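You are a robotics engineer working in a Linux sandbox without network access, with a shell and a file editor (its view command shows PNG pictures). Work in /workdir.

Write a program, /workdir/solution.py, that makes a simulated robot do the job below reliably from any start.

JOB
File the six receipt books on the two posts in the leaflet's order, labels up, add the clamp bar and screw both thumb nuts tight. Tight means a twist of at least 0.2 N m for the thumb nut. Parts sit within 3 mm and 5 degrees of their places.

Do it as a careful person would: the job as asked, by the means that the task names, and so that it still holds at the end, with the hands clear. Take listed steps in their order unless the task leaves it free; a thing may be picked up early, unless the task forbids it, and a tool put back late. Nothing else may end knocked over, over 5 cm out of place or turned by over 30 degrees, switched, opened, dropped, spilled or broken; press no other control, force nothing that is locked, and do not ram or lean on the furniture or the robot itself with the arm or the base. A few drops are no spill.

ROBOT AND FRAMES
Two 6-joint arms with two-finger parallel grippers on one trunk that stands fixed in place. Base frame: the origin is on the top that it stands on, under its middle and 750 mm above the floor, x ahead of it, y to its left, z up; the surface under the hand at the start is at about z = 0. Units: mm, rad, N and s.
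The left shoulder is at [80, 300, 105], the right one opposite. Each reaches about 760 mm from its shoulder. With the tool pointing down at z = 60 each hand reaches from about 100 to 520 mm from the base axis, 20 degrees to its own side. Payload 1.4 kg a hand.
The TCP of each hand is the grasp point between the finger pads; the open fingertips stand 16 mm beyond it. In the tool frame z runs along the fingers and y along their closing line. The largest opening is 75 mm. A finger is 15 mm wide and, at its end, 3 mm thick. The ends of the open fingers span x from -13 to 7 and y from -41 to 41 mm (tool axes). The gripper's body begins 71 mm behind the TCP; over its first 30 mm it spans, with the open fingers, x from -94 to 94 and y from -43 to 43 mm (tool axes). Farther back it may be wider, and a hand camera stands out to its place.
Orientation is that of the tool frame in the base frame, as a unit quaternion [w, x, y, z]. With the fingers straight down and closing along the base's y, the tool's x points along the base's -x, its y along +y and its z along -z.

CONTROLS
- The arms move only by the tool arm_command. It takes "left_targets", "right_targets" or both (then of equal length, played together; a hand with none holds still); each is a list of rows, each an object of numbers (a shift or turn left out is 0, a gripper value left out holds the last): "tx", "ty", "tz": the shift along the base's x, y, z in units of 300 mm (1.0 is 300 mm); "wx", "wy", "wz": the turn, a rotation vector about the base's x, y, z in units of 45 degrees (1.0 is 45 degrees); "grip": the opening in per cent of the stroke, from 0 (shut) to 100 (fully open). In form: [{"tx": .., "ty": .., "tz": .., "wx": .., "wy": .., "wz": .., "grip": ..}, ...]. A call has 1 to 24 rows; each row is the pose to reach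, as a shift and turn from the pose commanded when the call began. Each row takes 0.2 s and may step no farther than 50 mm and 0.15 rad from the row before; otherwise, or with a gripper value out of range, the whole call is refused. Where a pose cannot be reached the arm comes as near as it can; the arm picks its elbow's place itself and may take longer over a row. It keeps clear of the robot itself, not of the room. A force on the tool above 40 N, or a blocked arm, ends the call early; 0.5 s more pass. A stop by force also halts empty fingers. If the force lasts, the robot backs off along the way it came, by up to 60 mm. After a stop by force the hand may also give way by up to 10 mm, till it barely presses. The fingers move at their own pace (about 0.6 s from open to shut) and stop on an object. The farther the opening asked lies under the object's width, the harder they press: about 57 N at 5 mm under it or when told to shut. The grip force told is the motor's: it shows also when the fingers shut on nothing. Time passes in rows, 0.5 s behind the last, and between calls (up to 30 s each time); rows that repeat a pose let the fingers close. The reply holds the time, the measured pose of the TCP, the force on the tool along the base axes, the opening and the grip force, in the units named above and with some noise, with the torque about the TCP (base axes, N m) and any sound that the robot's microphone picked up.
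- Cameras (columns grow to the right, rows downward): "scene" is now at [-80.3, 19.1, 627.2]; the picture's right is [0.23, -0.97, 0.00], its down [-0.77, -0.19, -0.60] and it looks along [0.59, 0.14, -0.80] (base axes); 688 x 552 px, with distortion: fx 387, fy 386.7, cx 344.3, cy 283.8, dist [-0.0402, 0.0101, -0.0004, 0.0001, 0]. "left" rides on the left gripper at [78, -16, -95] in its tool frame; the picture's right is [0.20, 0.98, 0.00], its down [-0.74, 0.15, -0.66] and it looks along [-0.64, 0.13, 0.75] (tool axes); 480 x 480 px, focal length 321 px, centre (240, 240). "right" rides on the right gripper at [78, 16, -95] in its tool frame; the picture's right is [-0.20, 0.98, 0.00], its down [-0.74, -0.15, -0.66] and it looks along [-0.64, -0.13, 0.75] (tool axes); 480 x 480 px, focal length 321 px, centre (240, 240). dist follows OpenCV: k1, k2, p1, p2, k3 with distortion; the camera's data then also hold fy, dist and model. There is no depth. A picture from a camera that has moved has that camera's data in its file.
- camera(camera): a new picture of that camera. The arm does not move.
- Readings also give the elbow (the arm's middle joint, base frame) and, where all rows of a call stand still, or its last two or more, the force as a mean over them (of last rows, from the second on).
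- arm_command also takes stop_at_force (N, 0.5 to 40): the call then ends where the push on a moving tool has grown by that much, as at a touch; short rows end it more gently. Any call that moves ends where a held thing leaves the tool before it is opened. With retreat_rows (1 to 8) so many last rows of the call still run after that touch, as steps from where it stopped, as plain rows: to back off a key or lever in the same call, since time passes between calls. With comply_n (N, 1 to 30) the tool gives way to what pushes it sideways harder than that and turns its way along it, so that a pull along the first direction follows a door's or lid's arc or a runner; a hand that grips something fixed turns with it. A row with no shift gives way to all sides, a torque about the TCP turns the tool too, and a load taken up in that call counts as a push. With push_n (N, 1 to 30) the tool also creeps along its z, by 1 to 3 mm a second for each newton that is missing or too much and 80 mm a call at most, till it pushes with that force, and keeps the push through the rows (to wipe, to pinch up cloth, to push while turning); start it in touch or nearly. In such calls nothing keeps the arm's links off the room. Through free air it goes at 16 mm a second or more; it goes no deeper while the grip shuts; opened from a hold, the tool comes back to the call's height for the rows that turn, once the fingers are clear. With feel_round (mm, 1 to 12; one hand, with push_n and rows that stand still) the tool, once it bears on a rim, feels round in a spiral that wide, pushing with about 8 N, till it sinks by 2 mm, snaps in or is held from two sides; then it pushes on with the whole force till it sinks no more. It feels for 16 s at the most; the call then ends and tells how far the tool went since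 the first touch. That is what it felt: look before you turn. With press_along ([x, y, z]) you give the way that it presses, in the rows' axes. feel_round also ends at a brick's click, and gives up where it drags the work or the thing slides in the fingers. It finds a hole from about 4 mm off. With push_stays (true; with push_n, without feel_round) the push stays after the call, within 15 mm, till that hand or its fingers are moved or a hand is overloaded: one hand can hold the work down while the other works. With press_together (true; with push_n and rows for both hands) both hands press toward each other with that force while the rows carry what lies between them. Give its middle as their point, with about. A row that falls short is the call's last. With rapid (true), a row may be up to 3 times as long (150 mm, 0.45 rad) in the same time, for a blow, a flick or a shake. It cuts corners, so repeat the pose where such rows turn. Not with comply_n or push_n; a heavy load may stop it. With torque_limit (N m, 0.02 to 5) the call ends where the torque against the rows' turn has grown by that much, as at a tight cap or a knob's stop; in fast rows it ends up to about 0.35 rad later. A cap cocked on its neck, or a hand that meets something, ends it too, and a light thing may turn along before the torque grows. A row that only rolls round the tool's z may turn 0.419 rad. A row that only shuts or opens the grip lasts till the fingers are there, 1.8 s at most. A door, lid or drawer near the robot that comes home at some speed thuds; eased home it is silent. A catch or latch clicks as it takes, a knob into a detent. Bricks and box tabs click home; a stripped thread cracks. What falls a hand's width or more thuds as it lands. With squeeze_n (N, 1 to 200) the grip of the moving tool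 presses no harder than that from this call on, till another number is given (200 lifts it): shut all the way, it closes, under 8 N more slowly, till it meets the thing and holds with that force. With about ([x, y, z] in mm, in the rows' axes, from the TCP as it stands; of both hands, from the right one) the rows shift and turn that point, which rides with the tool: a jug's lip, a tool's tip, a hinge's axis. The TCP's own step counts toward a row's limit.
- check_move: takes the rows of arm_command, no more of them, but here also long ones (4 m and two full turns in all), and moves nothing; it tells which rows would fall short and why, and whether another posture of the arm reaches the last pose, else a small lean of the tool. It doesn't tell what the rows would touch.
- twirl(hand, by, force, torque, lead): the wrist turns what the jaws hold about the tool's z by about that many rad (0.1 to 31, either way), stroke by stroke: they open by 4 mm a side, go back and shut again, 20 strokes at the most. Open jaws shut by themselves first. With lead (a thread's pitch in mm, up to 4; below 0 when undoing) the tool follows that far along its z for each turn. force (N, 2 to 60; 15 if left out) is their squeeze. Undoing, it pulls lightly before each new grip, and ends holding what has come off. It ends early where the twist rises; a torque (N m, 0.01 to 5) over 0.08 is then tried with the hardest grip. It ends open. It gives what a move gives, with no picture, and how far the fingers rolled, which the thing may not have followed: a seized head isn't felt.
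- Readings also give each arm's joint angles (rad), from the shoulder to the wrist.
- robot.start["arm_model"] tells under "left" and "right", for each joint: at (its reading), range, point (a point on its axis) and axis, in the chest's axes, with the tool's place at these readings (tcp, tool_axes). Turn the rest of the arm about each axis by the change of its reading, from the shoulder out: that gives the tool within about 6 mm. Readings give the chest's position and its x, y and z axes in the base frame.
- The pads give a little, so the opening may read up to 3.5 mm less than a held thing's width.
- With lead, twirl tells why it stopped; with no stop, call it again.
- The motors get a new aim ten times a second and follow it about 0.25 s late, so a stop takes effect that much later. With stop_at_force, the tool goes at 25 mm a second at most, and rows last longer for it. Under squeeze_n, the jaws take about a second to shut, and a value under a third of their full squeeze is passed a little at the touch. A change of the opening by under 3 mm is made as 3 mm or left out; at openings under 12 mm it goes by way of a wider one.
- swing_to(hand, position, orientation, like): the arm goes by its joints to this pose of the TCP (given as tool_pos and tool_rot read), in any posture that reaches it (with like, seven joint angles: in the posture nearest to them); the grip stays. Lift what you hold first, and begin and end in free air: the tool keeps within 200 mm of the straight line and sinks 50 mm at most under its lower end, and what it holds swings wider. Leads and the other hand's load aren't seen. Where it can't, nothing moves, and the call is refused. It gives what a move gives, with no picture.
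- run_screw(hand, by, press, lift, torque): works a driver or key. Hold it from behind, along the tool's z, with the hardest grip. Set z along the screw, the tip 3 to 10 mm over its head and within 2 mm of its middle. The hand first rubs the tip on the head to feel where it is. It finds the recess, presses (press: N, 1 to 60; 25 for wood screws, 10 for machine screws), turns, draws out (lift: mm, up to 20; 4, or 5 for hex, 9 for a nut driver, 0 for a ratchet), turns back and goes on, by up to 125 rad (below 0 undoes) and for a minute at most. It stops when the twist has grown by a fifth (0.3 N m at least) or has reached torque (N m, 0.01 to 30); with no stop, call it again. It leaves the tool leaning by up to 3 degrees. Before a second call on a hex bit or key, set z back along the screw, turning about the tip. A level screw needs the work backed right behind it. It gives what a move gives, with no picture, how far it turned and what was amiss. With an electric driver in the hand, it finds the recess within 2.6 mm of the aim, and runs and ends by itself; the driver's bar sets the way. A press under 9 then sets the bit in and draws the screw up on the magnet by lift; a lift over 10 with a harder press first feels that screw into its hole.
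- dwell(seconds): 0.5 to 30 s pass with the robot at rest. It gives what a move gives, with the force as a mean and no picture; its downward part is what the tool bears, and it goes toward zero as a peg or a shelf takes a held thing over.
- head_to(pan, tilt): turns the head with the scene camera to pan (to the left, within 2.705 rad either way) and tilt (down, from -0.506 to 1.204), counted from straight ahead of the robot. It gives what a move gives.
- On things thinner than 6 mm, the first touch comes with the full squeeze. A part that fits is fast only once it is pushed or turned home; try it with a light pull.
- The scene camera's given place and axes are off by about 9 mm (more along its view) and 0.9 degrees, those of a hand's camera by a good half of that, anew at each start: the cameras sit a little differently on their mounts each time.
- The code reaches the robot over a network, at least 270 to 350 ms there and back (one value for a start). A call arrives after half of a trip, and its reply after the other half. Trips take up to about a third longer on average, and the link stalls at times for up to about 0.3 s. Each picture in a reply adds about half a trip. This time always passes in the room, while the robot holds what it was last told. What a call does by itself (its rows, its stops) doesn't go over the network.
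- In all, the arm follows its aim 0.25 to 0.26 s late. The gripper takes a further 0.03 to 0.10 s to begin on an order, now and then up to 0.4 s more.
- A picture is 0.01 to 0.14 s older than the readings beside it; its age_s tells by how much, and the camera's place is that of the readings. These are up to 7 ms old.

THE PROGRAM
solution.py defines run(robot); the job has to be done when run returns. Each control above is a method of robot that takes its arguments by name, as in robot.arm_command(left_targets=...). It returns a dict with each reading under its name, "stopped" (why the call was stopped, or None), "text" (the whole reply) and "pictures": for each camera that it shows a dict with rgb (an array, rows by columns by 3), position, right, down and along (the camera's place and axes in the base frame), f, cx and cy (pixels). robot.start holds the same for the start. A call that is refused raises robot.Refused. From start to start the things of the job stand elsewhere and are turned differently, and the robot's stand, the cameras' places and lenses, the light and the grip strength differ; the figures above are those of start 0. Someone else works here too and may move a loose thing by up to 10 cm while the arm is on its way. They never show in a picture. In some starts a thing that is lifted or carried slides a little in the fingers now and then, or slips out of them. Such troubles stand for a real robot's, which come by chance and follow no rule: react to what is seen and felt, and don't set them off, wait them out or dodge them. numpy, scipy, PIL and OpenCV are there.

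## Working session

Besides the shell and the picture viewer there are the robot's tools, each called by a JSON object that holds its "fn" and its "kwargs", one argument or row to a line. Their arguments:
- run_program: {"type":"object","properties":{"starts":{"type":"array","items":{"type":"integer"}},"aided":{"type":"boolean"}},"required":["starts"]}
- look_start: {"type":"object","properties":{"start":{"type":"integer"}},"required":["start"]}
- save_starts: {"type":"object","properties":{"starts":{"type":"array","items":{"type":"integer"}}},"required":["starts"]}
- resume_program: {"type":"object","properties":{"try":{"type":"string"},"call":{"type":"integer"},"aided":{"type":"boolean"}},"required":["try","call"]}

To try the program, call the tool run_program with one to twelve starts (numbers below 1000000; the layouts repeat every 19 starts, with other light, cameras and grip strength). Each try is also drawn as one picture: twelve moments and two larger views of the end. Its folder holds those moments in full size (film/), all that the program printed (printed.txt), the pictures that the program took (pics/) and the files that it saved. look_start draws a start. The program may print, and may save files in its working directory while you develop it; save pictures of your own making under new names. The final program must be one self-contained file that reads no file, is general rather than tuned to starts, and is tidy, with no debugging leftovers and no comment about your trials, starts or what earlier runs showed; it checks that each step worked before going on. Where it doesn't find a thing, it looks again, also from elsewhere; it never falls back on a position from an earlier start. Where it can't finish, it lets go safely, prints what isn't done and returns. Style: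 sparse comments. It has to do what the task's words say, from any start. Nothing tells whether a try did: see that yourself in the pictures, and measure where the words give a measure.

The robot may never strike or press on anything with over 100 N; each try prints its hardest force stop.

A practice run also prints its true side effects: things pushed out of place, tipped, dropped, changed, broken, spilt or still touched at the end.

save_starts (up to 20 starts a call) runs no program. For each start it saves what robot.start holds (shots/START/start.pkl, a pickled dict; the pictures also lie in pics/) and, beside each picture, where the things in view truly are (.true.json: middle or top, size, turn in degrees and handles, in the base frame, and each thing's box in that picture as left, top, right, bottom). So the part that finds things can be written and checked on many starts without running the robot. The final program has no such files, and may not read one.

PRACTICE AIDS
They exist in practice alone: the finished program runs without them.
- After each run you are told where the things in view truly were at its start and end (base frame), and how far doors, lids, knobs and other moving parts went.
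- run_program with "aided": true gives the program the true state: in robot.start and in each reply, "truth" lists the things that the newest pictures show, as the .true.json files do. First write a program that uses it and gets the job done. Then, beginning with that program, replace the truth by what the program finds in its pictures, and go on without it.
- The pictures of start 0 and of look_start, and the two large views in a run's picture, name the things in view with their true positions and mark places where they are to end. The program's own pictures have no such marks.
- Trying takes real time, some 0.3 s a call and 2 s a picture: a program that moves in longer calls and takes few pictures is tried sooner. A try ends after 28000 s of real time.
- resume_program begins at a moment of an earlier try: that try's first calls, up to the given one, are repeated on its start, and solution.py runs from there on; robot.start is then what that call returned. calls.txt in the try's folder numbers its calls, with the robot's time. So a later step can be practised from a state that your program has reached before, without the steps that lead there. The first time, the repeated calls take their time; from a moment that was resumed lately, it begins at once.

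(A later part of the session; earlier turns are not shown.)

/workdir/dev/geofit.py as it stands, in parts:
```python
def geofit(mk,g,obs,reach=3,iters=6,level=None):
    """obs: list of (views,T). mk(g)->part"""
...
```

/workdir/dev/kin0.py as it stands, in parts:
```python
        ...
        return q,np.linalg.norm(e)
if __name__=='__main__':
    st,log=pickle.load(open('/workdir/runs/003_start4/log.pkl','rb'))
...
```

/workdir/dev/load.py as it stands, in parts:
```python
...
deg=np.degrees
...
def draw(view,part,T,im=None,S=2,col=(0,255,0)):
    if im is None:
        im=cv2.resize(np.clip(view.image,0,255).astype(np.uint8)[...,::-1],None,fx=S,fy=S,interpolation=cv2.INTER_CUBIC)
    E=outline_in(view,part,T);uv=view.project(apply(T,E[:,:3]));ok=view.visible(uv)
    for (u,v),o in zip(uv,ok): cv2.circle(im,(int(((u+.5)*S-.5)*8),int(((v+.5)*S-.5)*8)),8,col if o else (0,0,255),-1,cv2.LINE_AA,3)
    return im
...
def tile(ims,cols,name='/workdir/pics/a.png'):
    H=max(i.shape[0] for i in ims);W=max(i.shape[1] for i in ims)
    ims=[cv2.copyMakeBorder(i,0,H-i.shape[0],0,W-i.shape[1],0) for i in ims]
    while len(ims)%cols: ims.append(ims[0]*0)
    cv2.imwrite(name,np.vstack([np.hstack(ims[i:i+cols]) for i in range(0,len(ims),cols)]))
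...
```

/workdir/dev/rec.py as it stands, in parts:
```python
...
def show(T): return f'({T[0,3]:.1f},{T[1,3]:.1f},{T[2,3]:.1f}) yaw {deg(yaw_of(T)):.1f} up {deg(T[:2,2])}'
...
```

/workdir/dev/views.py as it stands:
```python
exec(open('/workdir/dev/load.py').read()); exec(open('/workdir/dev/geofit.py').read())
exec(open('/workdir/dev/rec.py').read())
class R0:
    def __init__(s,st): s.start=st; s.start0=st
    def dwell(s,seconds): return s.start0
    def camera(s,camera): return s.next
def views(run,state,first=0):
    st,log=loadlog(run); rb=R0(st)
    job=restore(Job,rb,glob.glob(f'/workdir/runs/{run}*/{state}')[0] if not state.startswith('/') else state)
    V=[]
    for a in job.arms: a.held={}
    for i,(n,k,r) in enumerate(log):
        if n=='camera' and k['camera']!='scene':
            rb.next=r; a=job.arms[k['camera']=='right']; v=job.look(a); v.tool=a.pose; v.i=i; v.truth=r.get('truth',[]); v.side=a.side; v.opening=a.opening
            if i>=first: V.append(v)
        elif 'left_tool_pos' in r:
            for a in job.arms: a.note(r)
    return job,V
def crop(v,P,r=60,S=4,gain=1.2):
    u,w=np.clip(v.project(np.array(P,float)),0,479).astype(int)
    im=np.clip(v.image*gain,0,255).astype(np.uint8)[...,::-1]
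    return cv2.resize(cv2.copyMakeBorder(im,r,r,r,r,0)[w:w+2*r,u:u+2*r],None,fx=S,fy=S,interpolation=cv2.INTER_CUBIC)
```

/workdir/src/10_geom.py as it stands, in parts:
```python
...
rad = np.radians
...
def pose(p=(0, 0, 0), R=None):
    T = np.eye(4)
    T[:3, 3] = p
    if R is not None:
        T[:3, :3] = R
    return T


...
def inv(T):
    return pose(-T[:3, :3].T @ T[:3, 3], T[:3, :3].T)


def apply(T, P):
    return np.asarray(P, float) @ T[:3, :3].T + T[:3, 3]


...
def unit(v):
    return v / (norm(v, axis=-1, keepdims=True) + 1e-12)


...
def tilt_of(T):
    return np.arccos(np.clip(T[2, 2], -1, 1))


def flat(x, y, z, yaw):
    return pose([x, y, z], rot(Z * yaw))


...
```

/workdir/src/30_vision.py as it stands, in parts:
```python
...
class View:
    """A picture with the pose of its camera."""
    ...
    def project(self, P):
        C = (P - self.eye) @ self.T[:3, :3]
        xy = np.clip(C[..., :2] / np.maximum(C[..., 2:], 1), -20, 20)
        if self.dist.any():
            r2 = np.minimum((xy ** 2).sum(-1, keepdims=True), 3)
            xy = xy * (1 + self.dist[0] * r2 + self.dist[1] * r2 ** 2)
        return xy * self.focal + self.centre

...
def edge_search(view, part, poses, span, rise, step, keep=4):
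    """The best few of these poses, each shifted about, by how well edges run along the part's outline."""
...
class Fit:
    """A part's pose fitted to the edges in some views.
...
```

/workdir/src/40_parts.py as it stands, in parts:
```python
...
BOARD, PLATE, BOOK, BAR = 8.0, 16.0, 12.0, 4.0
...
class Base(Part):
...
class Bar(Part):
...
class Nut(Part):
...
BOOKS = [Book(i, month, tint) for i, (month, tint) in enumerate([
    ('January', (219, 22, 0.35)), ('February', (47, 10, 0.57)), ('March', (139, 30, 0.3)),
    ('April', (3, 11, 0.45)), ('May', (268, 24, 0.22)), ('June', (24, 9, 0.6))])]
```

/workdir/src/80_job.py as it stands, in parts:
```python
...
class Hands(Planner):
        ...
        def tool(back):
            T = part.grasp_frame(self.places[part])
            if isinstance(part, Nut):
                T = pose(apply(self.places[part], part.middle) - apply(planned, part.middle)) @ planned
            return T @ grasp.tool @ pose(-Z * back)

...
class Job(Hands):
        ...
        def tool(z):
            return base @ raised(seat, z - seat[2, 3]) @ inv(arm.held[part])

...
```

```bash
cd /workdir && sed -n '/^ 449 /,/^ 473 /p' runs/022_start121/debug.txt | cut -c1-150; sed -n '/^ 486 .*CHECK/,/^ 570 /p' runs/022_start131/debug.txt | cut -c1-150
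```

```text
 449 1125.0    hold 0.94 42 [ 0.2 -0.2 -2.5  0.7  1.6 -0.2] 24.2 40.7
 449 1125.0    shift [ 16.61 -11.15   0.  ]
 452 1133.6    hold 0.8 42 [ 0.7  0.3 -0.8 -0.5 -0.   0.2] 24.2 40.3
 452 1133.6    base 0.84 65 [ 0.7 -1.2  0.5  0.6  0.4 -0.1] [0.08 0.13 0.26]
 455 1143.9       at [ -0.3   0.3 107.7  -0.   -0.1   0. ] [ 0.7  0.3 -0.3]
 456 1149.5       at [ -1.2  -1.  104.8  -0.7   0.7  -0. ] [1.2 0.9 3.3]
 458 1156.0       at [ -1.1  -0.9 104.7  -0.6   0.8  -0.2] [1.9 0.9 4.9]
 459 1173.2    FELT None
 460 1173.2    hold 0.73 46 [ 1.5  0.1 -0.4 -0.8  8.4  0.3] 24.2 39.7
 460 1173.2       at [ -4.4   0.1 102.    1.    1.4   2.1] [-0.7  1.6  8.9]
 462 1175.6    hold 0.74 46 [ 0.1  0.1 -0.1  0.  -0.  -0. ] 24.2 39.2
 462 1175.6    shift [-19.95   1.4    0.  ]
 465 1181.2    hold 0.68 46 [ 0.2 -0.2 -0.1  0.3  0.2 -0.2] 24.2 39.0
 465 1181.2    base 0.68 47 [ 1.5  0.1 -0.6  0.4  0.3  0.1] [0.11 0.22 0.38]
 468 1191.9       at [  0.2  -0.2 106.3  -0.1   0.   -0.1] [-2.2 -1.3 -0.7]
 469 1197.5       at [ -1.7  -0.5 104.9  -0.3   0.4   0.2] [2.1 1.7 3.3]
 471 1204.1       at [ -0.9  -1.5 104.9  -0.8   0.7  -0.2] [2.1 0.8 5.3]
 472 1211.9    FELT stopped in row 2 (right hand): it sank and bears again, or is held from two sides; the commanded pose is now the measured one
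 473 1211.9    hold 0.55 39 [-5.8  5.1  3.9  0.7 18.7 -0.7] 22.9 39.9
 486 1190.3 CHECKPOINT 486 first thumb nut
 492 1208.0    examine second thumb nut [518.87 -79.64  14.  ] 
        0.79 (513.6,-77.0,8.9) yaw 86.2 up [57.17 -3.78] 
        0.78 (513.6,-77.0,8.9) yaw 86.2 up [57.17 -3.74] 
        0.69 (533.3,-78.6,9.9) yaw -93.5 up [-57.19   3.51] 
        0.69 (533.3,-78.5,9.7) yaw -93.3 up [-57.19   3.43]
 495 1216.7 second thumb nut (513.6,-77.0,8.9) yaw 86.2 up [57.17 -3.78] right 8.9 [-11.48   0.     6.82] [0.95 0.   0.31] RELAY
 498 1225.4    refit second thumb nut 0.85 84 [ 0.8 -0.8 -0.1 -0.  -0.5  0.4]
 500 1227.2    refit second thumb nut 0.81 84 [ 0.8 -1.5 -0.2 -0.  -0.7  0. ]
 504 1237.0    at grasp [-0.5 -0.8  1.1  0.   0.  -0.1]
 505 1238.6    opening 22.8 35.1
 507 1240.2    hold 0.69 49 [ 0.7 -0.3 -2.9  0.1  0.6  0.2] 22.8 34.9
 510 1249.5    laid (180.0,-9.7,9.1) yaw 88.8 up [ 0.21 54.1 ] [ 1.2  4.6  3.5  1.5 -0.7  0.3] [-0.1 -0.4  4. ]
 519 1273.5    examine second thumb nut [181.24   4.81  10.25] 
        0.85 (183.1,-9.2,3.6) yaw 5.8 up [ 0.95 -0.3 ] 
        0.84 (183.1,-9.2,3.6) yaw 5.6 up [ 0.96 -0.24] 
        0.84 (183.1,-9.4,3.4) yaw -6.6 up [ 0.83 -0.07] 
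        0.40 (179.8,-5.6,18.0) yaw 51.3 up [ 25.6  -31.19]
 519 1273.5 second thumb nut (183.1,-9.2,3.6) yaw 5.8 up [ 0.95 -0.3 ] left 0.8 [-2.78  0.   22.76] [ 0.17  0.   -0.98] direct
 522 1279.9    refit second thumb nut 0.9 68 [ 1.5  1.2 -1.  -0.7  0.4  0. ]
 524 1281.7    refit second thumb nut 0.86 68 [ 0.1  0.3  0.6 -0.2  0.4  0. ]
 528 1291.4    at grasp [ 0.3 -0.4  1.1 -0.4 -0.1 -0.1]
 529 1293.2    opening 22.8 36.0
 531 1294.8    hold 1.0 37 [ 3.  -0.4 -1.7  0.8  2.  -0.1] 22.8 36.6
 531 1294.8    shift [ 14.84 -13.4    0.  ]
 534 1302.0    hold 0.92 37 [ 1.3 -0.  -1.5 -0.6  0.7  0.1] 22.8 36.1
 534 1302.0    base 1.0 61 [-0.2  0.6  0.1 -0.4  0.3  0.1] [0.2  0.11 0.93]
 537 1312.9       at [ -0.1   0.8 107.1   0.2  -0.1  -0.1] [ 0.9 -0.4 -0.5]
 538 1318.6       at [  0.5   0.1 104.1   0.6   0.3  -0.3] [ 1.5 -1.1  4.1]
 540 1325.3       at [  0.2   0.1 103.7   0.4   0.5  -0. ] [ 0.6 -0.5  6.8]
 541 1342.6    FELT None
 542 1342.6    hold 0.99 38 [ 1.8 -0.  -2.  -0.2  5.8  0.1] 22.5 35.6
 542 1342.6       at [  1.5   2.3 103.9   1.2  -2.2   0.8] [ 3.1  0.5 12.7]
 544 1344.7    hold 0.92 37 [-0.1  0.1  0.1 -0.3 -0.1  0.1] 22.5 35.4
 544 1344.7    shift [ 14.86 -13.38   0.  ]
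 547 1350.2    hold 0.86 37 [-0.2  0.   0.3  0.1  0.  -0. ] 22.5 36.3
 547 1350.2    base 0.92 74 [ 0.7  1.1 -0.1  0.3  0.   0.1] [0.11 0.11 0.27]
 550 1360.8       at [  0.1  -0.2 106.2  -0.1  -0.2  -0.2] [ 0.   0.6 -0.3]
 551 1366.5       at [  0.   -0.8 104.6   0.4   0.4   0.1] [ 2.3 -2.   5.4]
 553 1373.1       at [  0.6   0.  104.2   0.2   0.5  -0.2] [-0.9  1.4  6.6]
 554 1390.4    FELT None
 555 1390.4    hold 1.0 40 [ 0.5 -0.2 -0.5  0.4  2.6 -0.1] 22.5 36.0
 555 1390.4       at [  0.    1.4 104.    2.6   1.   -0.7] [ 1.6 -1.8 14.6]
 557 1392.6    hold 0.94 40 [-0.1  0.1  0.1 -0.3  0.   0.1] 22.5 35.6
 557 1392.6    shift [ 14.89 -13.36   0.  ]
 560 1398.3    hold 0.86 40 [-0.1  0.   0.1  0.2 -0.  -0.1] 22.5 35.7
 560 1398.3    base 0.93 73 [ 0.4  0.4  0.3 -0.5  0.2  0.2] [0.12 0.12 0.26]
 563 1409.0       at [  1.    0.  106.2  -0.2  -0.1   0. ] [-0.1 -0.4 -0.3]
 564 1414.7       at [  0.6  -0.4 103.5   0.2   0.3  -0.2] [ 0.5 -0.4  3.9]
 566 1421.4       at [  0.1  -0.  103.1   0.4  -0.1  -0.1] [ 0.1 -0.9  6. ]
 567 1438.6    FELT None
 568 1438.6    hold 0.83 40 [ 1.5 -0.2 -1.7  0.2  3.4 -0.1] 22.5 36.0
 568 1438.6       at [  1.1   2.6 103.5   2.8   0.4  -0.4] [-0.4  1.5 11.7]
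 570 1440.8    hold 0.85 40 [-0.7  0.5  0.8 -1.1  0.1  0.5] 22.5 35.9
```

```bash
cd /workdir && cat > /tmp/v1.py <<'EOF'
exec(open('/workdir/dev/views.py').read())
ims=[]
for run,state,idx in (('022_start121','state_434.pkl',(451,459,464,472)),('022_start131','state_486.pkl',(533,541,546,554))):
    job,V=views(run,state,430)
    for v in V:
        if v.i in idx or v.i+1 in idx and False:
            P=apply(v.tool,[0,0,15])
            print(run,v.i,show(v.tool),[(t['name'],t['centre'],t['tilt']) for t in v.truth if 'nut' in t['name'] or 'base' in t['name']])
            ims.append(crop(v,P,80,3))
    print([v.i for v in V if 430<v.i<570])
tile(ims,4)
EOF
python3 /tmp/v1.py
```

```text
022_start121 451 (410.4,-45.9,130.3) yaw -109.1 up [ 5.65 19.94] [('post file base', [438.0, -21.0, 51.0], 0), ('thumb nut', [477.0, -38.0, 99.0], 0), ('thumb nut', [412.0, -41.0, 116.0], 1)]
022_start121 459 (399.6,-36.4,121.9) yaw -106.0 up [ 9.78 26.81] [('post file base', [438.0, -21.0, 51.0], 0), ('thumb nut', [477.0, -38.0, 99.0], 0), ('thumb nut', [400.0, -28.0, 110.0], 2)]
022_start121 464 (372.2,-35.7,133.1) yaw -109.0 up [ 9.77 26.19] [('post file base', [438.0, -21.0, 51.0], 0), ('thumb nut', [477.0, -38.0, 99.0], 0), ('thumb nut', [374.0, -30.0, 120.0], 1)]
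022_start121 472 (403.5,-25.6,113.2) yaw -106.9 up [11.62 31.31] [('post file base', [438.0, -21.0, 51.0], 0), ('thumb nut', [477.0, -38.0, 99.0], 0), ('thumb nut', [405.0, -21.0, 101.0], 28)]
[433, 435, 437, 439, 441, 448, 451, 459, 461, 464, 472, 486, 488, 495, 498, 506, 508, 511, 519, 521, 524, 532, 534, 547, 549, 556, 559, 565]
022_start131 533 (346.1,140.2,136.6) yaw -162.1 up [11.3   4.22] [('post file base', [366.0, 180.0, 51.0], 0), ('thumb nut', [348.0, 140.0, 121.0], 2), ('thumb nut', [409.0, 178.0, 99.0], 0)]
022_start131 541 (333.3,154.3,123.5) yaw -160.7 up [15.32  3.7 ] [('post file base', [366.0, 180.0, 51.0], 0), ('thumb nut', [336.0, 155.0, 110.0], 1), ('thumb nut', [409.0, 178.0, 99.0], 0)]
022_start131 546 (347.6,141.8,132.3) yaw -146.8 up [15.41  9.37] [('post file base', [366.0, 180.0, 51.0], 0), ('thumb nut', [350.0, 141.0, 118.0], 2), ('thumb nut', [409.0, 178.0, 99.0], 0)]
022_start131 554 (332.7,155.1,123.1) yaw -146.7 up [18.9   9.38] [('post file base', [366.0, 180.0, 51.0], 0), ('thumb nut', [337.0, 156.0, 110.0], 3), ('thumb nut', [409.0, 178.0, 99.0], 0)]
[432, 485, 489, 491, 497, 499, 506, 516, 518, 521, 523, 530, 533, 541, 543, 546, 554, 556, 559, 567, 569]
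```

View /workdir/pics/a.png

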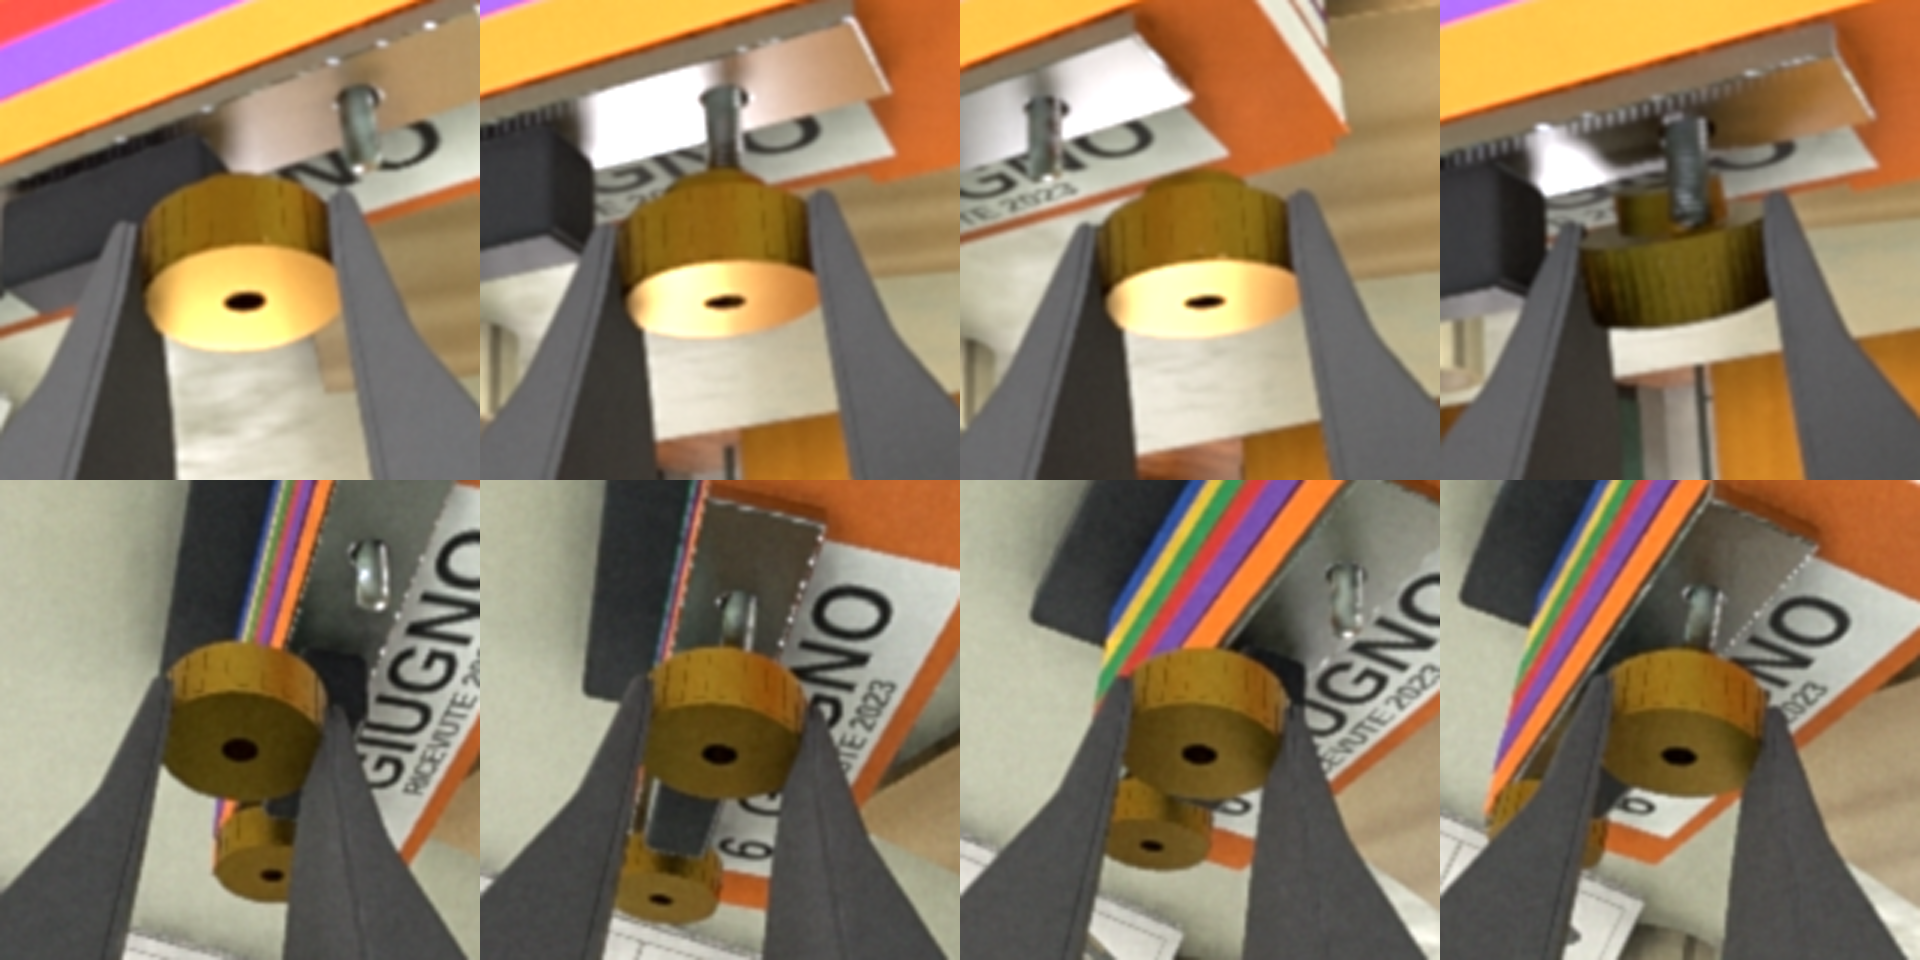

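```bash
cd /workdir && cat > /tmp/v2.py <<'EOF'
exec(open('/workdir/dev/views.py').read())
out=[]
for run,state in (('022_start121','state_295.pkl'),('022_start131','state_365.pkl')):
    job,V=views(run,state,int(state[6:9]))
    for v in V:
        tr={t['name']:t for t in v.truth}
        nuts=[t for t in v.truth if t['name']=='thumb nut' and norm(np.array(t['centre'])-v.tool[:3,3])<25 and 21<v.opening<26]
        if nuts and 'post file base' in tr and nuts[0]['centre'][2]>105:
            v.maps={}; out.append((run,v,nuts[0],tr))
pickle.dump([(r,v.__dict__,n,tr) for r,v,n,tr in out],open('/tmp/heldnut.pkl','wb')); print(len(out))
EOF
python3 /tmp/v2.py
cat > /tmp/v3.py <<'EOF'
exec(open('/workdir/dev/load.py').read()); exec(open('/workdir/dev/geofit.py').read())
D=[]
for r,d,n,tr in pickle.load(open('/tmp/heldnut.pkl','rb')):
    v=View.__new__(View); v.__dict__=d; D.append((r,v,n,tr))
nut=Nut('a',40); base=Base(); bar=Bar(); base.filed=BOOKS+[bar]; june=BOOKS[5]
def fitnut(v,n):
    best=None
    T0=pose(np.array(n['centre'])-Z*7.5)
    for T in edge_search(v,nut,[T0],7,6,1.0,6):
        f=Fit([v],nut,T,(5,3,2,2),sigma=(8,8,8,6,6,6))
        if best is None or f.score>best.score: best=f
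    return best
if __name__=='__main__':
  for r,v,n,tr in D[:40]:
    f=fitnut(v,n); B=flat(*tr['post file base']['centre'][:2],0,rad(tr['post file base']['yaw']))
    v.solids={nut:f.T,bar:B@bar.seats[0]}
    fj=max((Fit([v],june,T,(5,3,2,2),sigma=(8,8,8,2,2,4)) for T in edge_search(v,june,[B@june.seats[0]],7,6,1.0,6)),key=lambda f:f.score)
    v.solids={nut:f.T}
    fb=max((Fit([v],base,T,(4,3,2,2),sigma=(15,15,5,1,1,3)) for T in edge_search(v,base,[B],7,6,1.0)),key=lambda f:f.score)
    mid=apply(f.T,Z*7.5); ray=unit(mid-v.eye)
    e=mid-n['centre']; P=apply(B,[40,14,88])
    ej=apply(fj.T@inv(june.seats[0]),[40,14,88])-P; eb=apply(fb.T,[40,14,88])-P
    print(r[-3:],v.i,f'nut {f.score:.2f} tilt {deg(tilt_of(f.T)):.1f}/{n["tilt"]}',e.round(1),f'| june {fj.score:.2f} {fj.count}',ej.round(1),f'| base {fb.score:.2f} {fb.count}',eb.round(1),'ray',ray,f'along: nut-june {(e-ej)@ray:.1f} nut-base {(e-eb)@ray:.1f}')
EOF
python3 /tmp/v3.py
```

```text
81
121 312 nut 0.67 tilt 0.2/1 [-0.7 -0.7  1.3] | june 0.99 140 [-0.5  1.5  1.2] | base 0.90 29 [-0.2  1.   2.1] ray [ 0.2   0.94 -0.29] along: nut-june -2.1 nut-base -1.4
121 451 nut 0.80 tilt 0.9/1 [-0.8 -1.3  2.3] | june 0.79 126 [-0.  -0.5  1.9] | base 0.72 74 [0.4 2.2 0.7] ray [ 0.38  0.76 -0.53] along: nut-june -1.1 nut-base -4.0
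121 459 nut 0.71 tilt 1.2/2 [ 1.6 -3.5  0.1] | june 0.82 98 [ 2.1 -2.6 -0.8] | base 0.56 44 [ 1.8 -3.  -1.4] ray [ 0.4   0.82 -0.4 ] along: nut-june -1.3 nut-base -1.1
121 461 nut 0.72 tilt 3.1/2 [ 1.  -2.2  1.1] | june 0.78 103 [ 1.8 -1.6 -0.5] | base 0.55 64 [ 1.3 -0.3 -1.5] ray [ 0.4   0.8  -0.45] along: nut-june -1.5 nut-base -2.8
121 464 nut 0.68 tilt 1.0/1 [ 0.1 -0.9  1.2] | june 0.86 116 [0.6 0.1 0.8] | base 0.63 58 [ 1.9  2.1 -0.9] ray [ 0.43  0.81 -0.41] along: nut-june -1.2 nut-base -4.1
121 498 nut 0.80 tilt 0.7/2 [-0.9 -1.5  2.1] | june 0.80 130 [ 0.4 -0.6  1.5] | base 0.72 73 [1.  1.7 0.8] ray [ 0.39  0.75 -0.53] along: nut-june -1.5 nut-base -3.9
121 506 nut 0.75 tilt 2.5/4 [ 0.6 -3.   0.6] | june 0.81 107 [ 1.6 -2.   0.3] | base 0.58 58 [ 2.4 -0.2 -0.3] ray [ 0.43  0.78 -0.45] along: nut-june -1.3 nut-base -3.4
121 508 nut 0.69 tilt 0.4/2 [-0.2 -3.2  1.9] | june 0.81 109 [ 1.6 -1.9  0.3] | base 0.62 61 [ 2.4 -0.1 -0.1] ray [ 0.41  0.78 -0.48] along: nut-june -2.5 nut-base -4.5
121 511 nut 0.74 tilt 0.5/1 [-1.  -0.6  1.7] | june 0.84 131 [-0.2  1.1  0.6] | base 0.68 74 [1.3 2.5 0.7] ray [ 0.41  0.76 -0.5 ] along: nut-june -2.2 nut-base -3.8
121 519 nut 0.67 tilt 1.6/3 [ 0.9 -2.8  0.7] | june 0.81 102 [ 1.8 -1.5 -0.7] | base 0.54 49 [ 2.4 -0.6 -1.2] ray [ 0.43  0.8  -0.42] along: nut-june -2.0 nut-base -3.1
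121 521 nut 0.72 tilt 0.7/1 [ 0.7 -2.8  1.1] | june 0.81 106 [ 1.9 -1.9  0.5] | base 0.52 58 [ 2.1 -1.1 -0.8] ray [ 0.41  0.79 -0.45] along: nut-june -1.5 nut-base -2.8
121 524 nut 0.69 tilt 0.9/2 [-0.  -0.9  1. ] | june 0.86 107 [0.3 0.6 0.5] | base 0.66 69 [ 1.4  2.  -0.3] ray [ 0.42  0.78 -0.47] along: nut-june -1.6 nut-base -3.5
121 532 nut 0.68 tilt 1.4/3 [ 1.2 -2.1  0.3] | june 0.81 106 [ 2.1 -1.4 -0.7] | base 0.54 45 [ 1.6  1.2 -2. ] ray [ 0.43  0.81 -0.41] along: nut-june -1.3 nut-base -3.8
121 534 nut 0.69 tilt 0.5/1 [ 0.7 -3.   1.2] | june 0.79 108 [ 2.2 -2.1  0.5] | base 0.53 48 [ 1.5 -3.  -0.8] ray [ 0.4   0.8  -0.44] along: nut-june -1.6 nut-base -1.2
121 559 nut 0.82 tilt 0.9/2 [-1.  -0.7  1.8] | june 0.80 133 [0.1 0.4 1.7] | base 0.71 73 [0.2 2.8 0.4] ray [ 0.39  0.75 -0.54] along: nut-june -1.3 nut-base -3.8
131 387 nut 0.91 tilt 0.7/1 [-2.  -0.1  1.8] | june 1.00 95 [ 5.1  7.8 -7.1] | base 0.95 41 [ 0.9  0.7 -1.9] ray [ 0.75  0.36 -0.56] along: nut-june -13.1 nut-base -4.5
131 421 nut 0.94 tilt 1.0/1 [-1.3  0.4  1. ] | june 1.00 122 [-0.9  0.4  2.5] | base 1.00 40 [-2.3 -0.9  4.3] ray [ 0.7   0.27 -0.66] along: nut-june 0.7 nut-base 3.2
131 425 nut 0.95 tilt 3.3/2 [-0.6  0.4  0.5] | june 1.00 83 [ 3.   3.4 -4.4] | base 0.99 33 [-0.2 -0.3  1.1] ray [ 0.71  0.25 -0.66] along: nut-june -6.5 nut-base 0.3
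131 533 nut 0.96 tilt 0.7/2 [-2.9 -0.4  2.7] | june 0.92 125 [-0.8  0.4  2.3] | base 0.95 68 [-0.9  0.3  1.6] ray [ 0.68  0.32 -0.66] along: nut-june -2.0 nut-base -2.4
131 541 nut 1.00 tilt 3.0/1 [-3.8 -1.8  1.5] | june 0.83 95 [-2.3 -1.4  0.5] | base 0.93 72 [-2.9 -1.7  0.3] ray [ 0.72  0.33 -0.61] along: nut-june -1.8 nut-base -1.4
131 543 nut 0.97 tilt 5.0/3 [-3.5 -2.   1.7] | june 0.78 91 [-2.4 -1.2  1.7] | base 0.93 77 [-0.6 -0.4 -0.1] ray [ 0.69  0.33 -0.64] along: nut-june -1.1 nut-base -3.7
131 546 nut 0.86 tilt 0.5/2 [-2.5  0.3  2. ] | june 0.90 115 [-0.5  0.5  1.9] | base 0.82 83 [ 0.3  0.8 -0.1] ray [ 0.63  0.52 -0.58] along: nut-june -1.4 nut-base -3.3
131 554 nut 1.00 tilt 2.4/3 [-4.3 -2.   1.4] | june 0.98 133 [-1.8 -0.8  0.1] | base 0.95 68 [-0.8 -0.6 -1.8] ray [ 0.68  0.51 -0.53] along: nut-june -3.0 nut-base -4.8
131 556 nut 0.94 tilt 0.7/1 [-3.9 -1.7  2.5] | june 0.98 132 [-1.7 -0.3  1.4] | base 0.98 69 [-0.9 -0.2 -0.8] ray [ 0.65  0.53 -0.54] along: nut-june -2.8 nut-base -4.6
131 559 nut 0.88 tilt 1.0/1 [-3.1 -0.1  3.1] | june 0.92 116 [-0.1  1.1  1.8] | base 0.85 82 [1.1 2.3 0.6] ray [ 0.65  0.53 -0.55] along: nut-june -3.2 nut-base -5.3
131 567 nut 0.85 tilt 3.2/3 [-4.5 -3.3  1.4] | june 0.97 129 [-1.8 -0.3  0.2] | base 0.97 66 [-0.8 -0.1 -1.8] ray [ 0.69  0.53 -0.5 ] along: nut-june -4.0 nut-base -5.8
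131 569 nut 0.86 tilt 2.7/1 [-3.4 -1.6  1.7] | june 0.97 119 [-1.4  0.3  1.2] | base 0.94 70 [ 0.   0.8 -0.5] ray [ 0.65  0.54 -0.53] along: nut-june -2.7 nut-base -4.7
131 595 nut 0.94 tilt 0.7/2 [-2.4  0.9  1.8] | june 0.92 107 [-0.3  1.6  3. ] | base 0.93 64 [-0.2  2.   1.2] ray [ 0.68  0.33 -0.66] along: nut-june -0.8 nut-base -2.2
131 603 nut 0.99 tilt 3.2/3 [-3.3 -1.2  1.3] | june 0.92 83 [-3.  -0.2  0.6] | base 0.93 73 [-3.4 -0.6  0.1] ray [ 0.72  0.32 -0.62] along: nut-june -1.0 nut-base -0.9
131 605 nut 0.97 tilt 3.4/2 [-3.3 -1.   2.5] | june 0.87 82 [-3.4 -0.2  2.4] | base 0.89 76 [-1.4  0.2 -0.2] ray [ 0.69  0.32 -0.65] along: nut-june -0.2 nut-base -3.4
131 608 nut 0.91 tilt 0.2/2 [-2.8  0.1  2.2] | june 0.90 117 [-1.4  1.2  2.1] | base 0.86 84 [-0.8  1.6 -0.1] ray [ 0.61  0.52 -0.6 ] along: nut-june -1.4 nut-base -3.4
131 616 nut 1.00 tilt 1.5/3 [-4.1 -1.5  1.8] | june 0.98 141 [-2.2  0.5  0.4] | base 0.99 68 [-1.2  0.6 -1.7] ray [ 0.64  0.5  -0.58] along: nut-june -3.1 nut-base -5.0
131 618 nut 0.97 tilt 1.8/2 [-3.5 -1.5  2.6] | june 0.99 125 [-2.1  0.6  1.3] | base 0.99 72 [-1.1  0.9 -0.6] ray [ 0.61  0.53 -0.59] along: nut-june -2.7 nut-base -4.6
131 621 nut 0.79 tilt 0.8/2 [-2.5  0.1  1.7] | june 0.90 119 [-1.2  1.7  2. ] | base 0.87 81 [-0.4  2.  -0.1] ray [ 0.63  0.52 -0.57] along: nut-june -1.5 nut-base -3.4
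131 628 nut 1.00 tilt 2.1/3 [-4.8 -2.7  1.4] | june 0.99 134 [-2.7 -0.2 -0.2] | base 0.98 67 [-1.7  0.2 -2.2] ray [ 0.66  0.52 -0.54] along: nut-june -3.6 nut-base -5.5
131 630 nut 0.98 tilt 1.4/1 [-4.7 -2.4  2.9] | june 0.98 133 [-2.4  0.3  1. ] | base 0.99 68 [-1.7  0.3 -1.5] ray [ 0.64  0.53 -0.56] along: nut-june -4.0 nut-base -5.8
131 656 nut 0.95 tilt 0.4/2 [-2.5  0.5  1.8] | june 0.95 103 [-1.5  1.5  1.4] | base 0.94 67 [-1.4  1.3  1.5] ray [ 0.68  0.32 -0.66] along: nut-june -1.2 nut-base -1.2
131 663 nut 0.86 tilt 5.5/4 [-4.7 -1.5  0.9] | june 0.94 85 [-3.6 -0.8  0.4] | base 0.94 72 [-3.9 -1.2 -0.1] ray [ 0.75  0.31 -0.58] along: nut-june -1.3 nut-base -1.3
131 665 nut 0.93 tilt 7.7/6 [-4.8 -1.2  2.4] | june 0.92 77 [-3.6 -0.8  2.3] | base 0.90 82 [-1.3 -0.  -0.2] ray [ 0.71  0.32 -0.62] along: nut-june -1.0 nut-base -4.5
131 668 nut 0.86 tilt 1.5/1 [-2.9 -0.8  2.2] | june 0.94 108 [-1.5  1.   1.6] | base 0.83 88 [-0.1  1.7 -0. ] ray [ 0.67  0.54 -0.52] along: nut-june -2.2 nut-base -4.3
```

```bash
cd /workdir && cat > /tmp/v4.py <<'EOF'
exec(open('/tmp/v3.py').read().split("if __name__")[0])
class Tips:
    def __init__(s,base): s.base=base; s.colour=base.colour
    def outline(s,eye):
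        E=s.base.outline(eye); return E[E[:,2]>PLATE+1]
def lat(e,ray):
    h=unit(ray[:2]); return np.array([e[:2]@h, e[0]*-h[1]+e[1]*h[0], e[2]])
R=[];ims=[]
for r,v,n,tr in D:
    if n['centre'][2]<114: continue
    v.solids={}
    f=fitnut(v,n); B=flat(*tr['post file base']['centre'][:2],0,rad(tr['post file base']['yaw']))
    x=min((-40,40),key=lambda x:norm(apply(B,[x,14,103])-n['centre'])); tip=np.array([x,14,103.])
    v.solids={nut:f.T}
    fb=max((Fit([v],base,T,(4,3,2,2),sigma=(15,15,5,1,1,3)) for T in edge_search(v,base,[B],7,6,1.0)),key=lambda f:f.score)
    v.solids={nut:f.T,bar:fb.T@bar.seats[0]}
    fj=Fit([v],june,fb.T@june.seats[0],(5,3,2,2),sigma=(2.5,2.5,2.5,.7,.7,1.5)); T2=fj.T@inv(june.seats[0])
    v.solids={nut:f.T}
    ft=Fit([v],Tips(base),T2,(3,2,2),sigma=(.8,.8,.5,.1,.1,.6))
    ray=unit(f.T[:3,3]-v.eye); en=apply(f.T,Z*7.5)-n['centre']
    es=[lat(en-(apply(T,tip)-apply(B,tip)),ray) for T in (fb.T,T2,ft.T)]
    R.append((r,es)); print(r[-3:],v.i,n['centre'][2],f'{fj.score:.2f} {ft.score:.2f} {ft.count}',*[e.round(1) for e in es])
    if len(R)%6==1:
        im=draw(v,Tips(base),ft.T,S=4); im=draw(v,june,fj.T,im,S=4,col=(255,0,0)); im=draw(v,nut,f.T,im,S=4,col=(255,0,255))
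        u,w=(np.clip(v.project(apply(B,tip)+Z*8),70,410)*4).astype(int); ims.append(im[w-280:w+280,u-280:u+280])
for r in ('121','131'):
    A=np.array([e for k,e in R if k.endswith(r)]); print(r,'mean',A.mean(0).round(1).tolist(),'sd',A.std(0).round(1).tolist())
tile(ims[:6],3)
EOF
python3 /tmp/v4.py | awk 'NR%2==0 || /mean/'
```

```text
121 451 116.0 0.80 0.38 20 [-3.9 -0.5  1.6] [-1.2  0.5  0.3] [-1.8 -0.1  0. ]
121 498 116.0 0.81 0.45 22 [-4.   0.4  1.3] [-1.5  1.   0.6] [-1.1  1.   0.8]
121 524 117.0 0.86 0.48 22 [-3.3 -0.   1.3] [-1.8 -0.3  0.7] [-1.7 -0.2  0.9]
131 387 120.0 1.00 0.85 16 [-2.9  0.3  3.5] [-1.5  0.3  0.3] [-1.5  0.4  0.4]
131 533 121.0 0.91 0.70 22 [-2.1  0.1  1.1] [-2.2  0.1  0.6] [-1.9  0.2  0.6]
131 559 117.0 0.94 0.47 20 [-4.8  0.7  2.4] [-3.2  1.1  1.2] [-3.3  0.8  1.2]
131 608 118.0 0.92 0.42 21 [-2.5  0.2  2.3] [-2.1  0.1  0.4] [-2.   0.2  0.4]
131 656 120.0 0.93 0.70 22 [-1.3 -0.3  0.3] [-1.5 -0.5 -0.1] [-1.2 -0.2 -0. ]
131 680 119.0 0.92 0.41 17 [-4.7 -0.   1.5] [-2.8 -0.   0.4] [-2.9  0.3  0.4]
131 727 117.0 0.91 0.27 20 [-3.2  0.1  2.4] [-2.5 -0.1  0.7] [-2.3  0.2  0.8]
131 775 117.0 0.92 0.74 20 [-1.1  0.2  1. ] [-1.6  0.4  0.8] [-1.4  0.5  0.7]
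131 800 119.0 0.95 0.43 19 [-4.2 -0.3  1.8] [-2.5 -0.1  0.5] [-2.5 -0.1  0.6]
131 847 117.0 0.94 0.45 20 [-3.4  0.7  2.8] [-2.7  0.4  1.1] [-2.8  0.5  1.1]
131 893 118.0 0.94 0.83 18 [-1.7  0.7  1. ] [-2.   0.7  0.7] [-1.8  0.7  0.7]
131 917 118.0 0.95 0.44 19 [-4.1  0.9  2.4] [-3.1  0.4  1.1] [-2.9  1.   1.3]
121 mean [[-3.4, 0.1, 1.3], [-1.8, 0.3, 0.6], [-1.6, 0.3, 0.6]] sd [[0.9, 0.4, 0.6], [0.7, 0.4, 0.2], [0.5, 0.4, 0.4]]
131 mean [[-2.8, 0.3, 1.7], [-2.3, 0.2, 0.6], [-2.2, 0.3, 0.6]] sd [[1.4, 0.5, 1.3], [0.7, 0.5, 0.5], [0.7, 0.5, 0.5]]
```

View /workdir/pics/a.png

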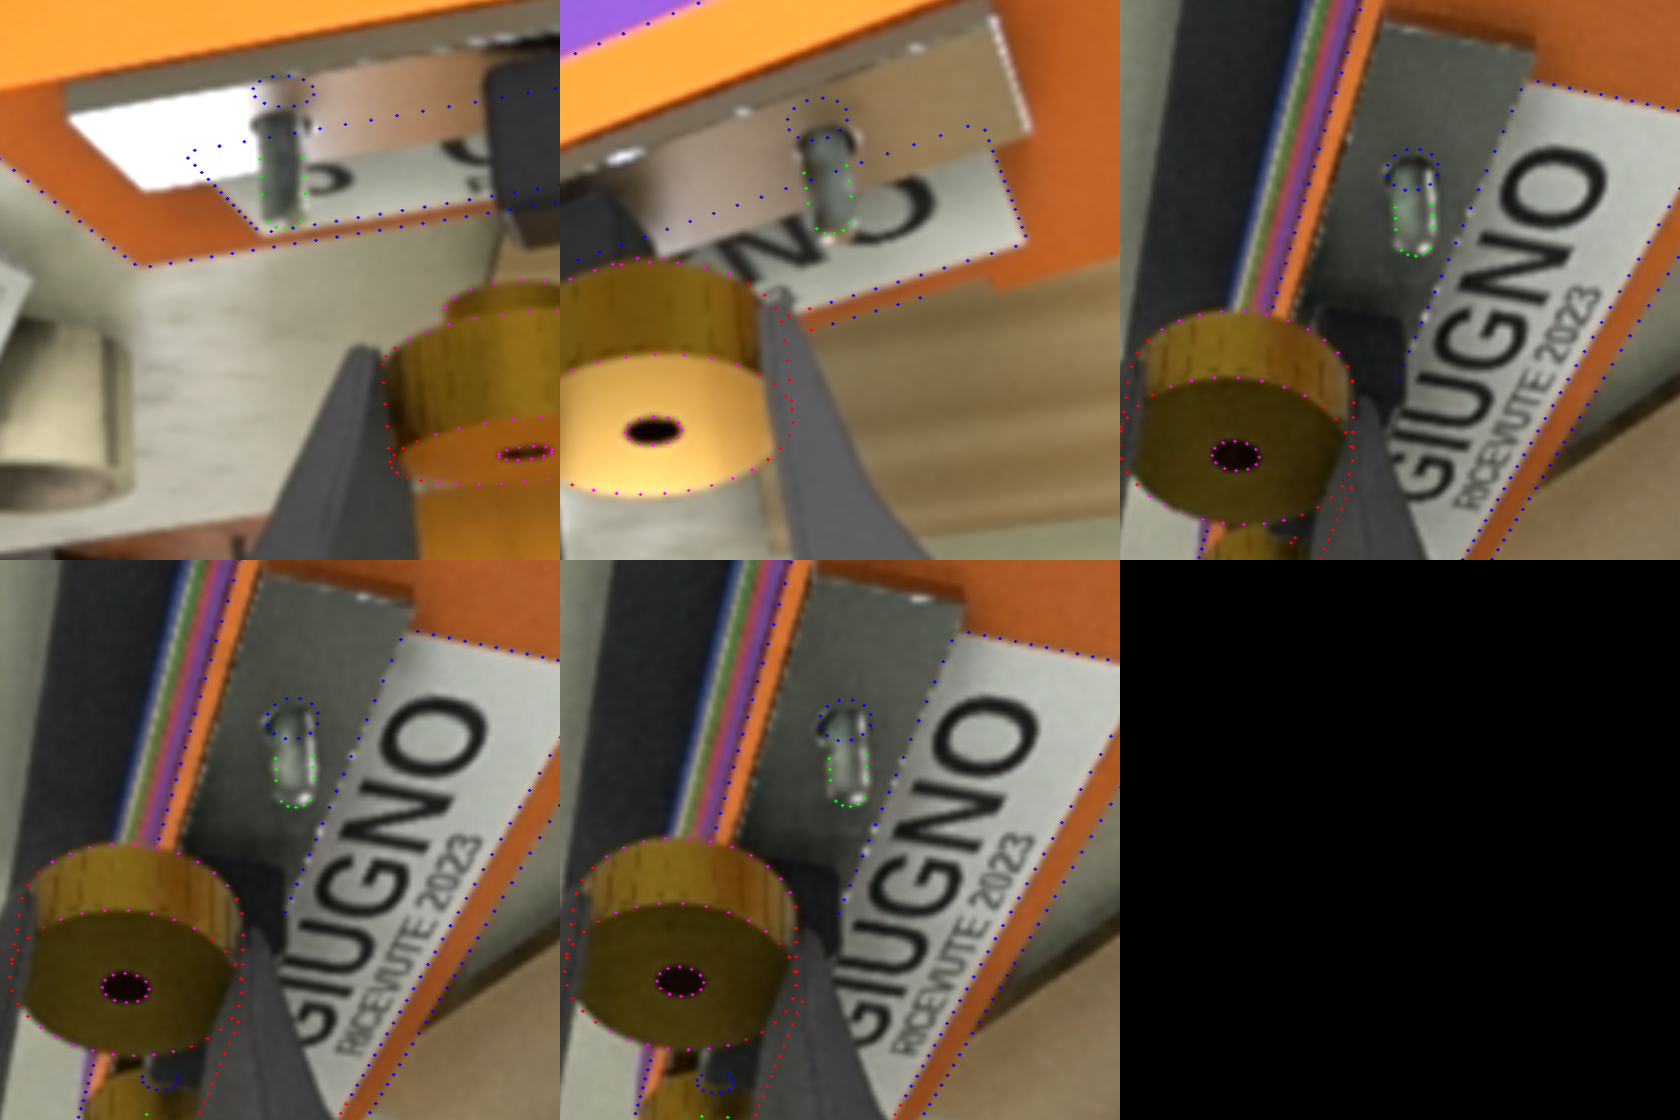

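```bash
cd /workdir && sed -i "s/for run,state in (('022_start121','state_295.pkl'),('022_start131','state_365.pkl')):/for run,state in (('022_start121','state_295.pkl'),('022_start131','state_365.pkl'),('018_start28','\/workdir\/runs\/017_start28\/state_253.pkl')):/; s/int(state\[6:9\]))/int(state[6:9]) if state[0]=='s' else 0)/" /tmp/v2.py && python3 /tmp/v2.py && sed -i "s/for r in ('121','131'):/for r in ('121','131','t28'):/; s/^R=\[\];ims=\[\]/import sys\nNut.RADIUS=float(sys.argv[1])\nR=[];ims=[]/" /tmp/v4.py && for R in 12.85 13.0 13.1; do echo $R; python3 /tmp/v4.py $R | grep -E 'mean|^t28'; done; grep -hE '^ *[0-9]+ +[0-9.]+ +at \[|CHECKPOINT' runs/022_start*/debug.txt | awk '/CHECK/{ if ($0 ~ /book|bar/) print n, $5, $6; n=0; next} {n++}' | sort | uniq -c
```

```text
90
12.85
t28 105 116.0 1.00 0.80 22 [-0.6  0.3 -0. ] [-0.3  0.9 -0.6] [-0.4  0.2 -0.7]
121 mean [[-3.4, 0.1, 1.3], [-1.8, 0.3, 0.6], [-1.6, 0.3, 0.6]] sd [[0.9, 0.4, 0.6], [0.7, 0.4, 0.2], [0.5, 0.4, 0.4]]
131 mean [[-2.8, 0.3, 1.7], [-2.3, 0.2, 0.6], [-2.2, 0.3, 0.6]] sd [[1.4, 0.5, 1.3], [0.7, 0.5, 0.5], [0.7, 0.5, 0.5]]
t28 mean [[-0.6, 0.3, -0.0], [-0.3, 0.9, -0.6], [-0.4, 0.2, -0.7]] sd [[0.0, 0.0, 0.0], [0.0, 0.0, 0.0], [0.0, 0.0, 0.0]]
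13.0
t28 105 116.0 1.00 0.80 22 [-0.   0.3 -0.9] [ 0.3  0.9 -1.5] [ 0.3  0.2 -1.5]
121 mean [[-3.4, 0.1, 1.2], [-1.7, 0.3, 0.5], [-1.6, 0.3, 0.5]] sd [[0.9, 0.4, 0.6], [0.6, 0.4, 0.3], [0.5, 0.4, 0.4]]
131 mean [[-2.3, 0.3, 1.3], [-1.9, 0.2, 0.2], [-1.8, 0.3, 0.2]] sd [[1.6, 0.5, 1.5], [0.9, 0.5, 0.6], [0.9, 0.5, 0.7]]
t28 mean [[-0.0, 0.3, -0.9], [0.3, 0.9, -1.5], [0.3, 0.2, -1.5]] sd [[0.0, 0.0, 0.0], [0.0, 0.0, 0.0], [0.0, 0.0, 0.0]]
13.1
t28 105 116.0 1.00 0.80 22 [ 0.6  0.3 -1.7] [ 1.   0.9 -2.4] [ 0.9  0.2 -2.4]
121 mean [[-3.1, 0.1, 1.0], [-1.4, 0.3, 0.4], [-1.3, 0.3, 0.4]] sd [[0.9, 0.4, 0.6], [0.9, 0.4, 0.4], [0.7, 0.4, 0.5]]
131 mean [[-2.1, 0.2, 1.1], [-1.6, 0.1, 0.0], [-1.5, 0.3, 0.0]] sd [[1.9, 0.5, 1.6], [1.1, 0.4, 0.8], [1.2, 0.4, 0.8]]
t28 mean [[0.6, 0.3, -1.7], [1.0, 0.9, -2.4], [0.9, 0.2, -2.4]] sd [[0.0, 0.0, 0.0], [0.0, 0.0, 0.0], [0.0, 0.0, 0.0]]
      1 12 June book
      2 4 April book
      3 4 February book
      4 4 January book
      1 4 June book
      2 4 March book
      2 4 May book
      2 4 clamp bar
      1 8 February book
```

```bash
cd /workdir && for f in runs/022_start*/debug.txt; do echo $f; sed -n '1,/CHECKPOINT.*clamp/p' $f | grep -E ' at \[|FELT| base [0-9]|CHECKPOINT|down|seated' | python3 -c "
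import sys,re
cur=[]
for l in sys.stdin:
    w=l.split()
    if w[2]=='CHECKPOINT':
        if cur: print('  ',w[4],' '.join(cur))
        cur=[]
    elif w[2]=='base' and w[3][0].isdigit(): cur.append('|B'+w[4])
    elif w[2]=='at':
        z=re.findall(r'-?[0-9.]+',l.split('[')[1])[:3]; t=f'{float(z[2]):.0f}'
        if not cur or cur[-1]!=t: cur.append(t)
    elif w[2]=='FELT': cur.append('FELT')
    elif w[2] in('down','seated'): cur.append(w[2][0]+':'+','.join(re.findall(r'-?[0-9.]+',l.split('[')[1])[:3]))
"; done
```

```text
runs/022_start114/debug.txt
   January |B17 107 104 92 d:-2.,0.5,9.8 s:-1.1,0.3,3.8
   February |B170 107 98 d:-0.9,0.6,1. s:-0.3,0.,2.1
runs/022_start121/debug.txt
   January |B168 107 99 d:-0.2,0.1,7. s:2.1,1.2,3.6
   February |B200 106 93 90 d:-0.3,0.8,1.5 s:2.8,1.5,4.2
   March |B141 106 103 97 d:-0.4,-0.2,1.6 s:0.8,0.4,2.2
   April |B66 108 96 d:-0.2,0.5,2.3 s:1.,0.7,2.2
   May |B110 106 103 93 92 d:0.3,-0.2,2.3 s:0.8,0.3,2.1
   June |B56 107 106 FELT 105 |B56 108 107 FELT 106 |B54 107 99 d:-2.2,-1.7,-2.5 s:-3.2,-0.6,-4.7
   clamp |B36 109 100 101 FELT 99 d:-2.4,-3.4,10.5 s:-2.4,-1.8,-4.4
runs/022_start125/debug.txt
   January |B36 106 102 97 d:-0.3,-0.7,12.5 s:0.4,0.5,1.8
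   February |B192 107 100 |B192 107 97 d:0.5,-0.5,1.7 s:0.9,1.,2.4
runs/022_start131/debug.txt
   January |B228 108 103 94 d:0.,0.7,1.6 s:1.2,1.,2.
   February |B165 108 98 99 d:0.7,-0.1,-0.3 s:0.6,0.3,1.8
   March |B154 108 98 99 d:-0.3,0.6,-0.5 s:0.1,0.8,1.4
   April |B132 107 98 99 d:0.5,0.1,0.4 s:0.3,0.1,1.9
   May |B107 106 99 d:0.3,0.7,-0.2 s:-0.3,0.7,1.
   June |B55 106 99 100 d:-0.2,0.6,-1.6 s:-0.5,0.6,-0.6
   clamp |B62 106 96 97 d:-0.7,-0.4,-1.5 s:-2.5,-0.6,-4.
```

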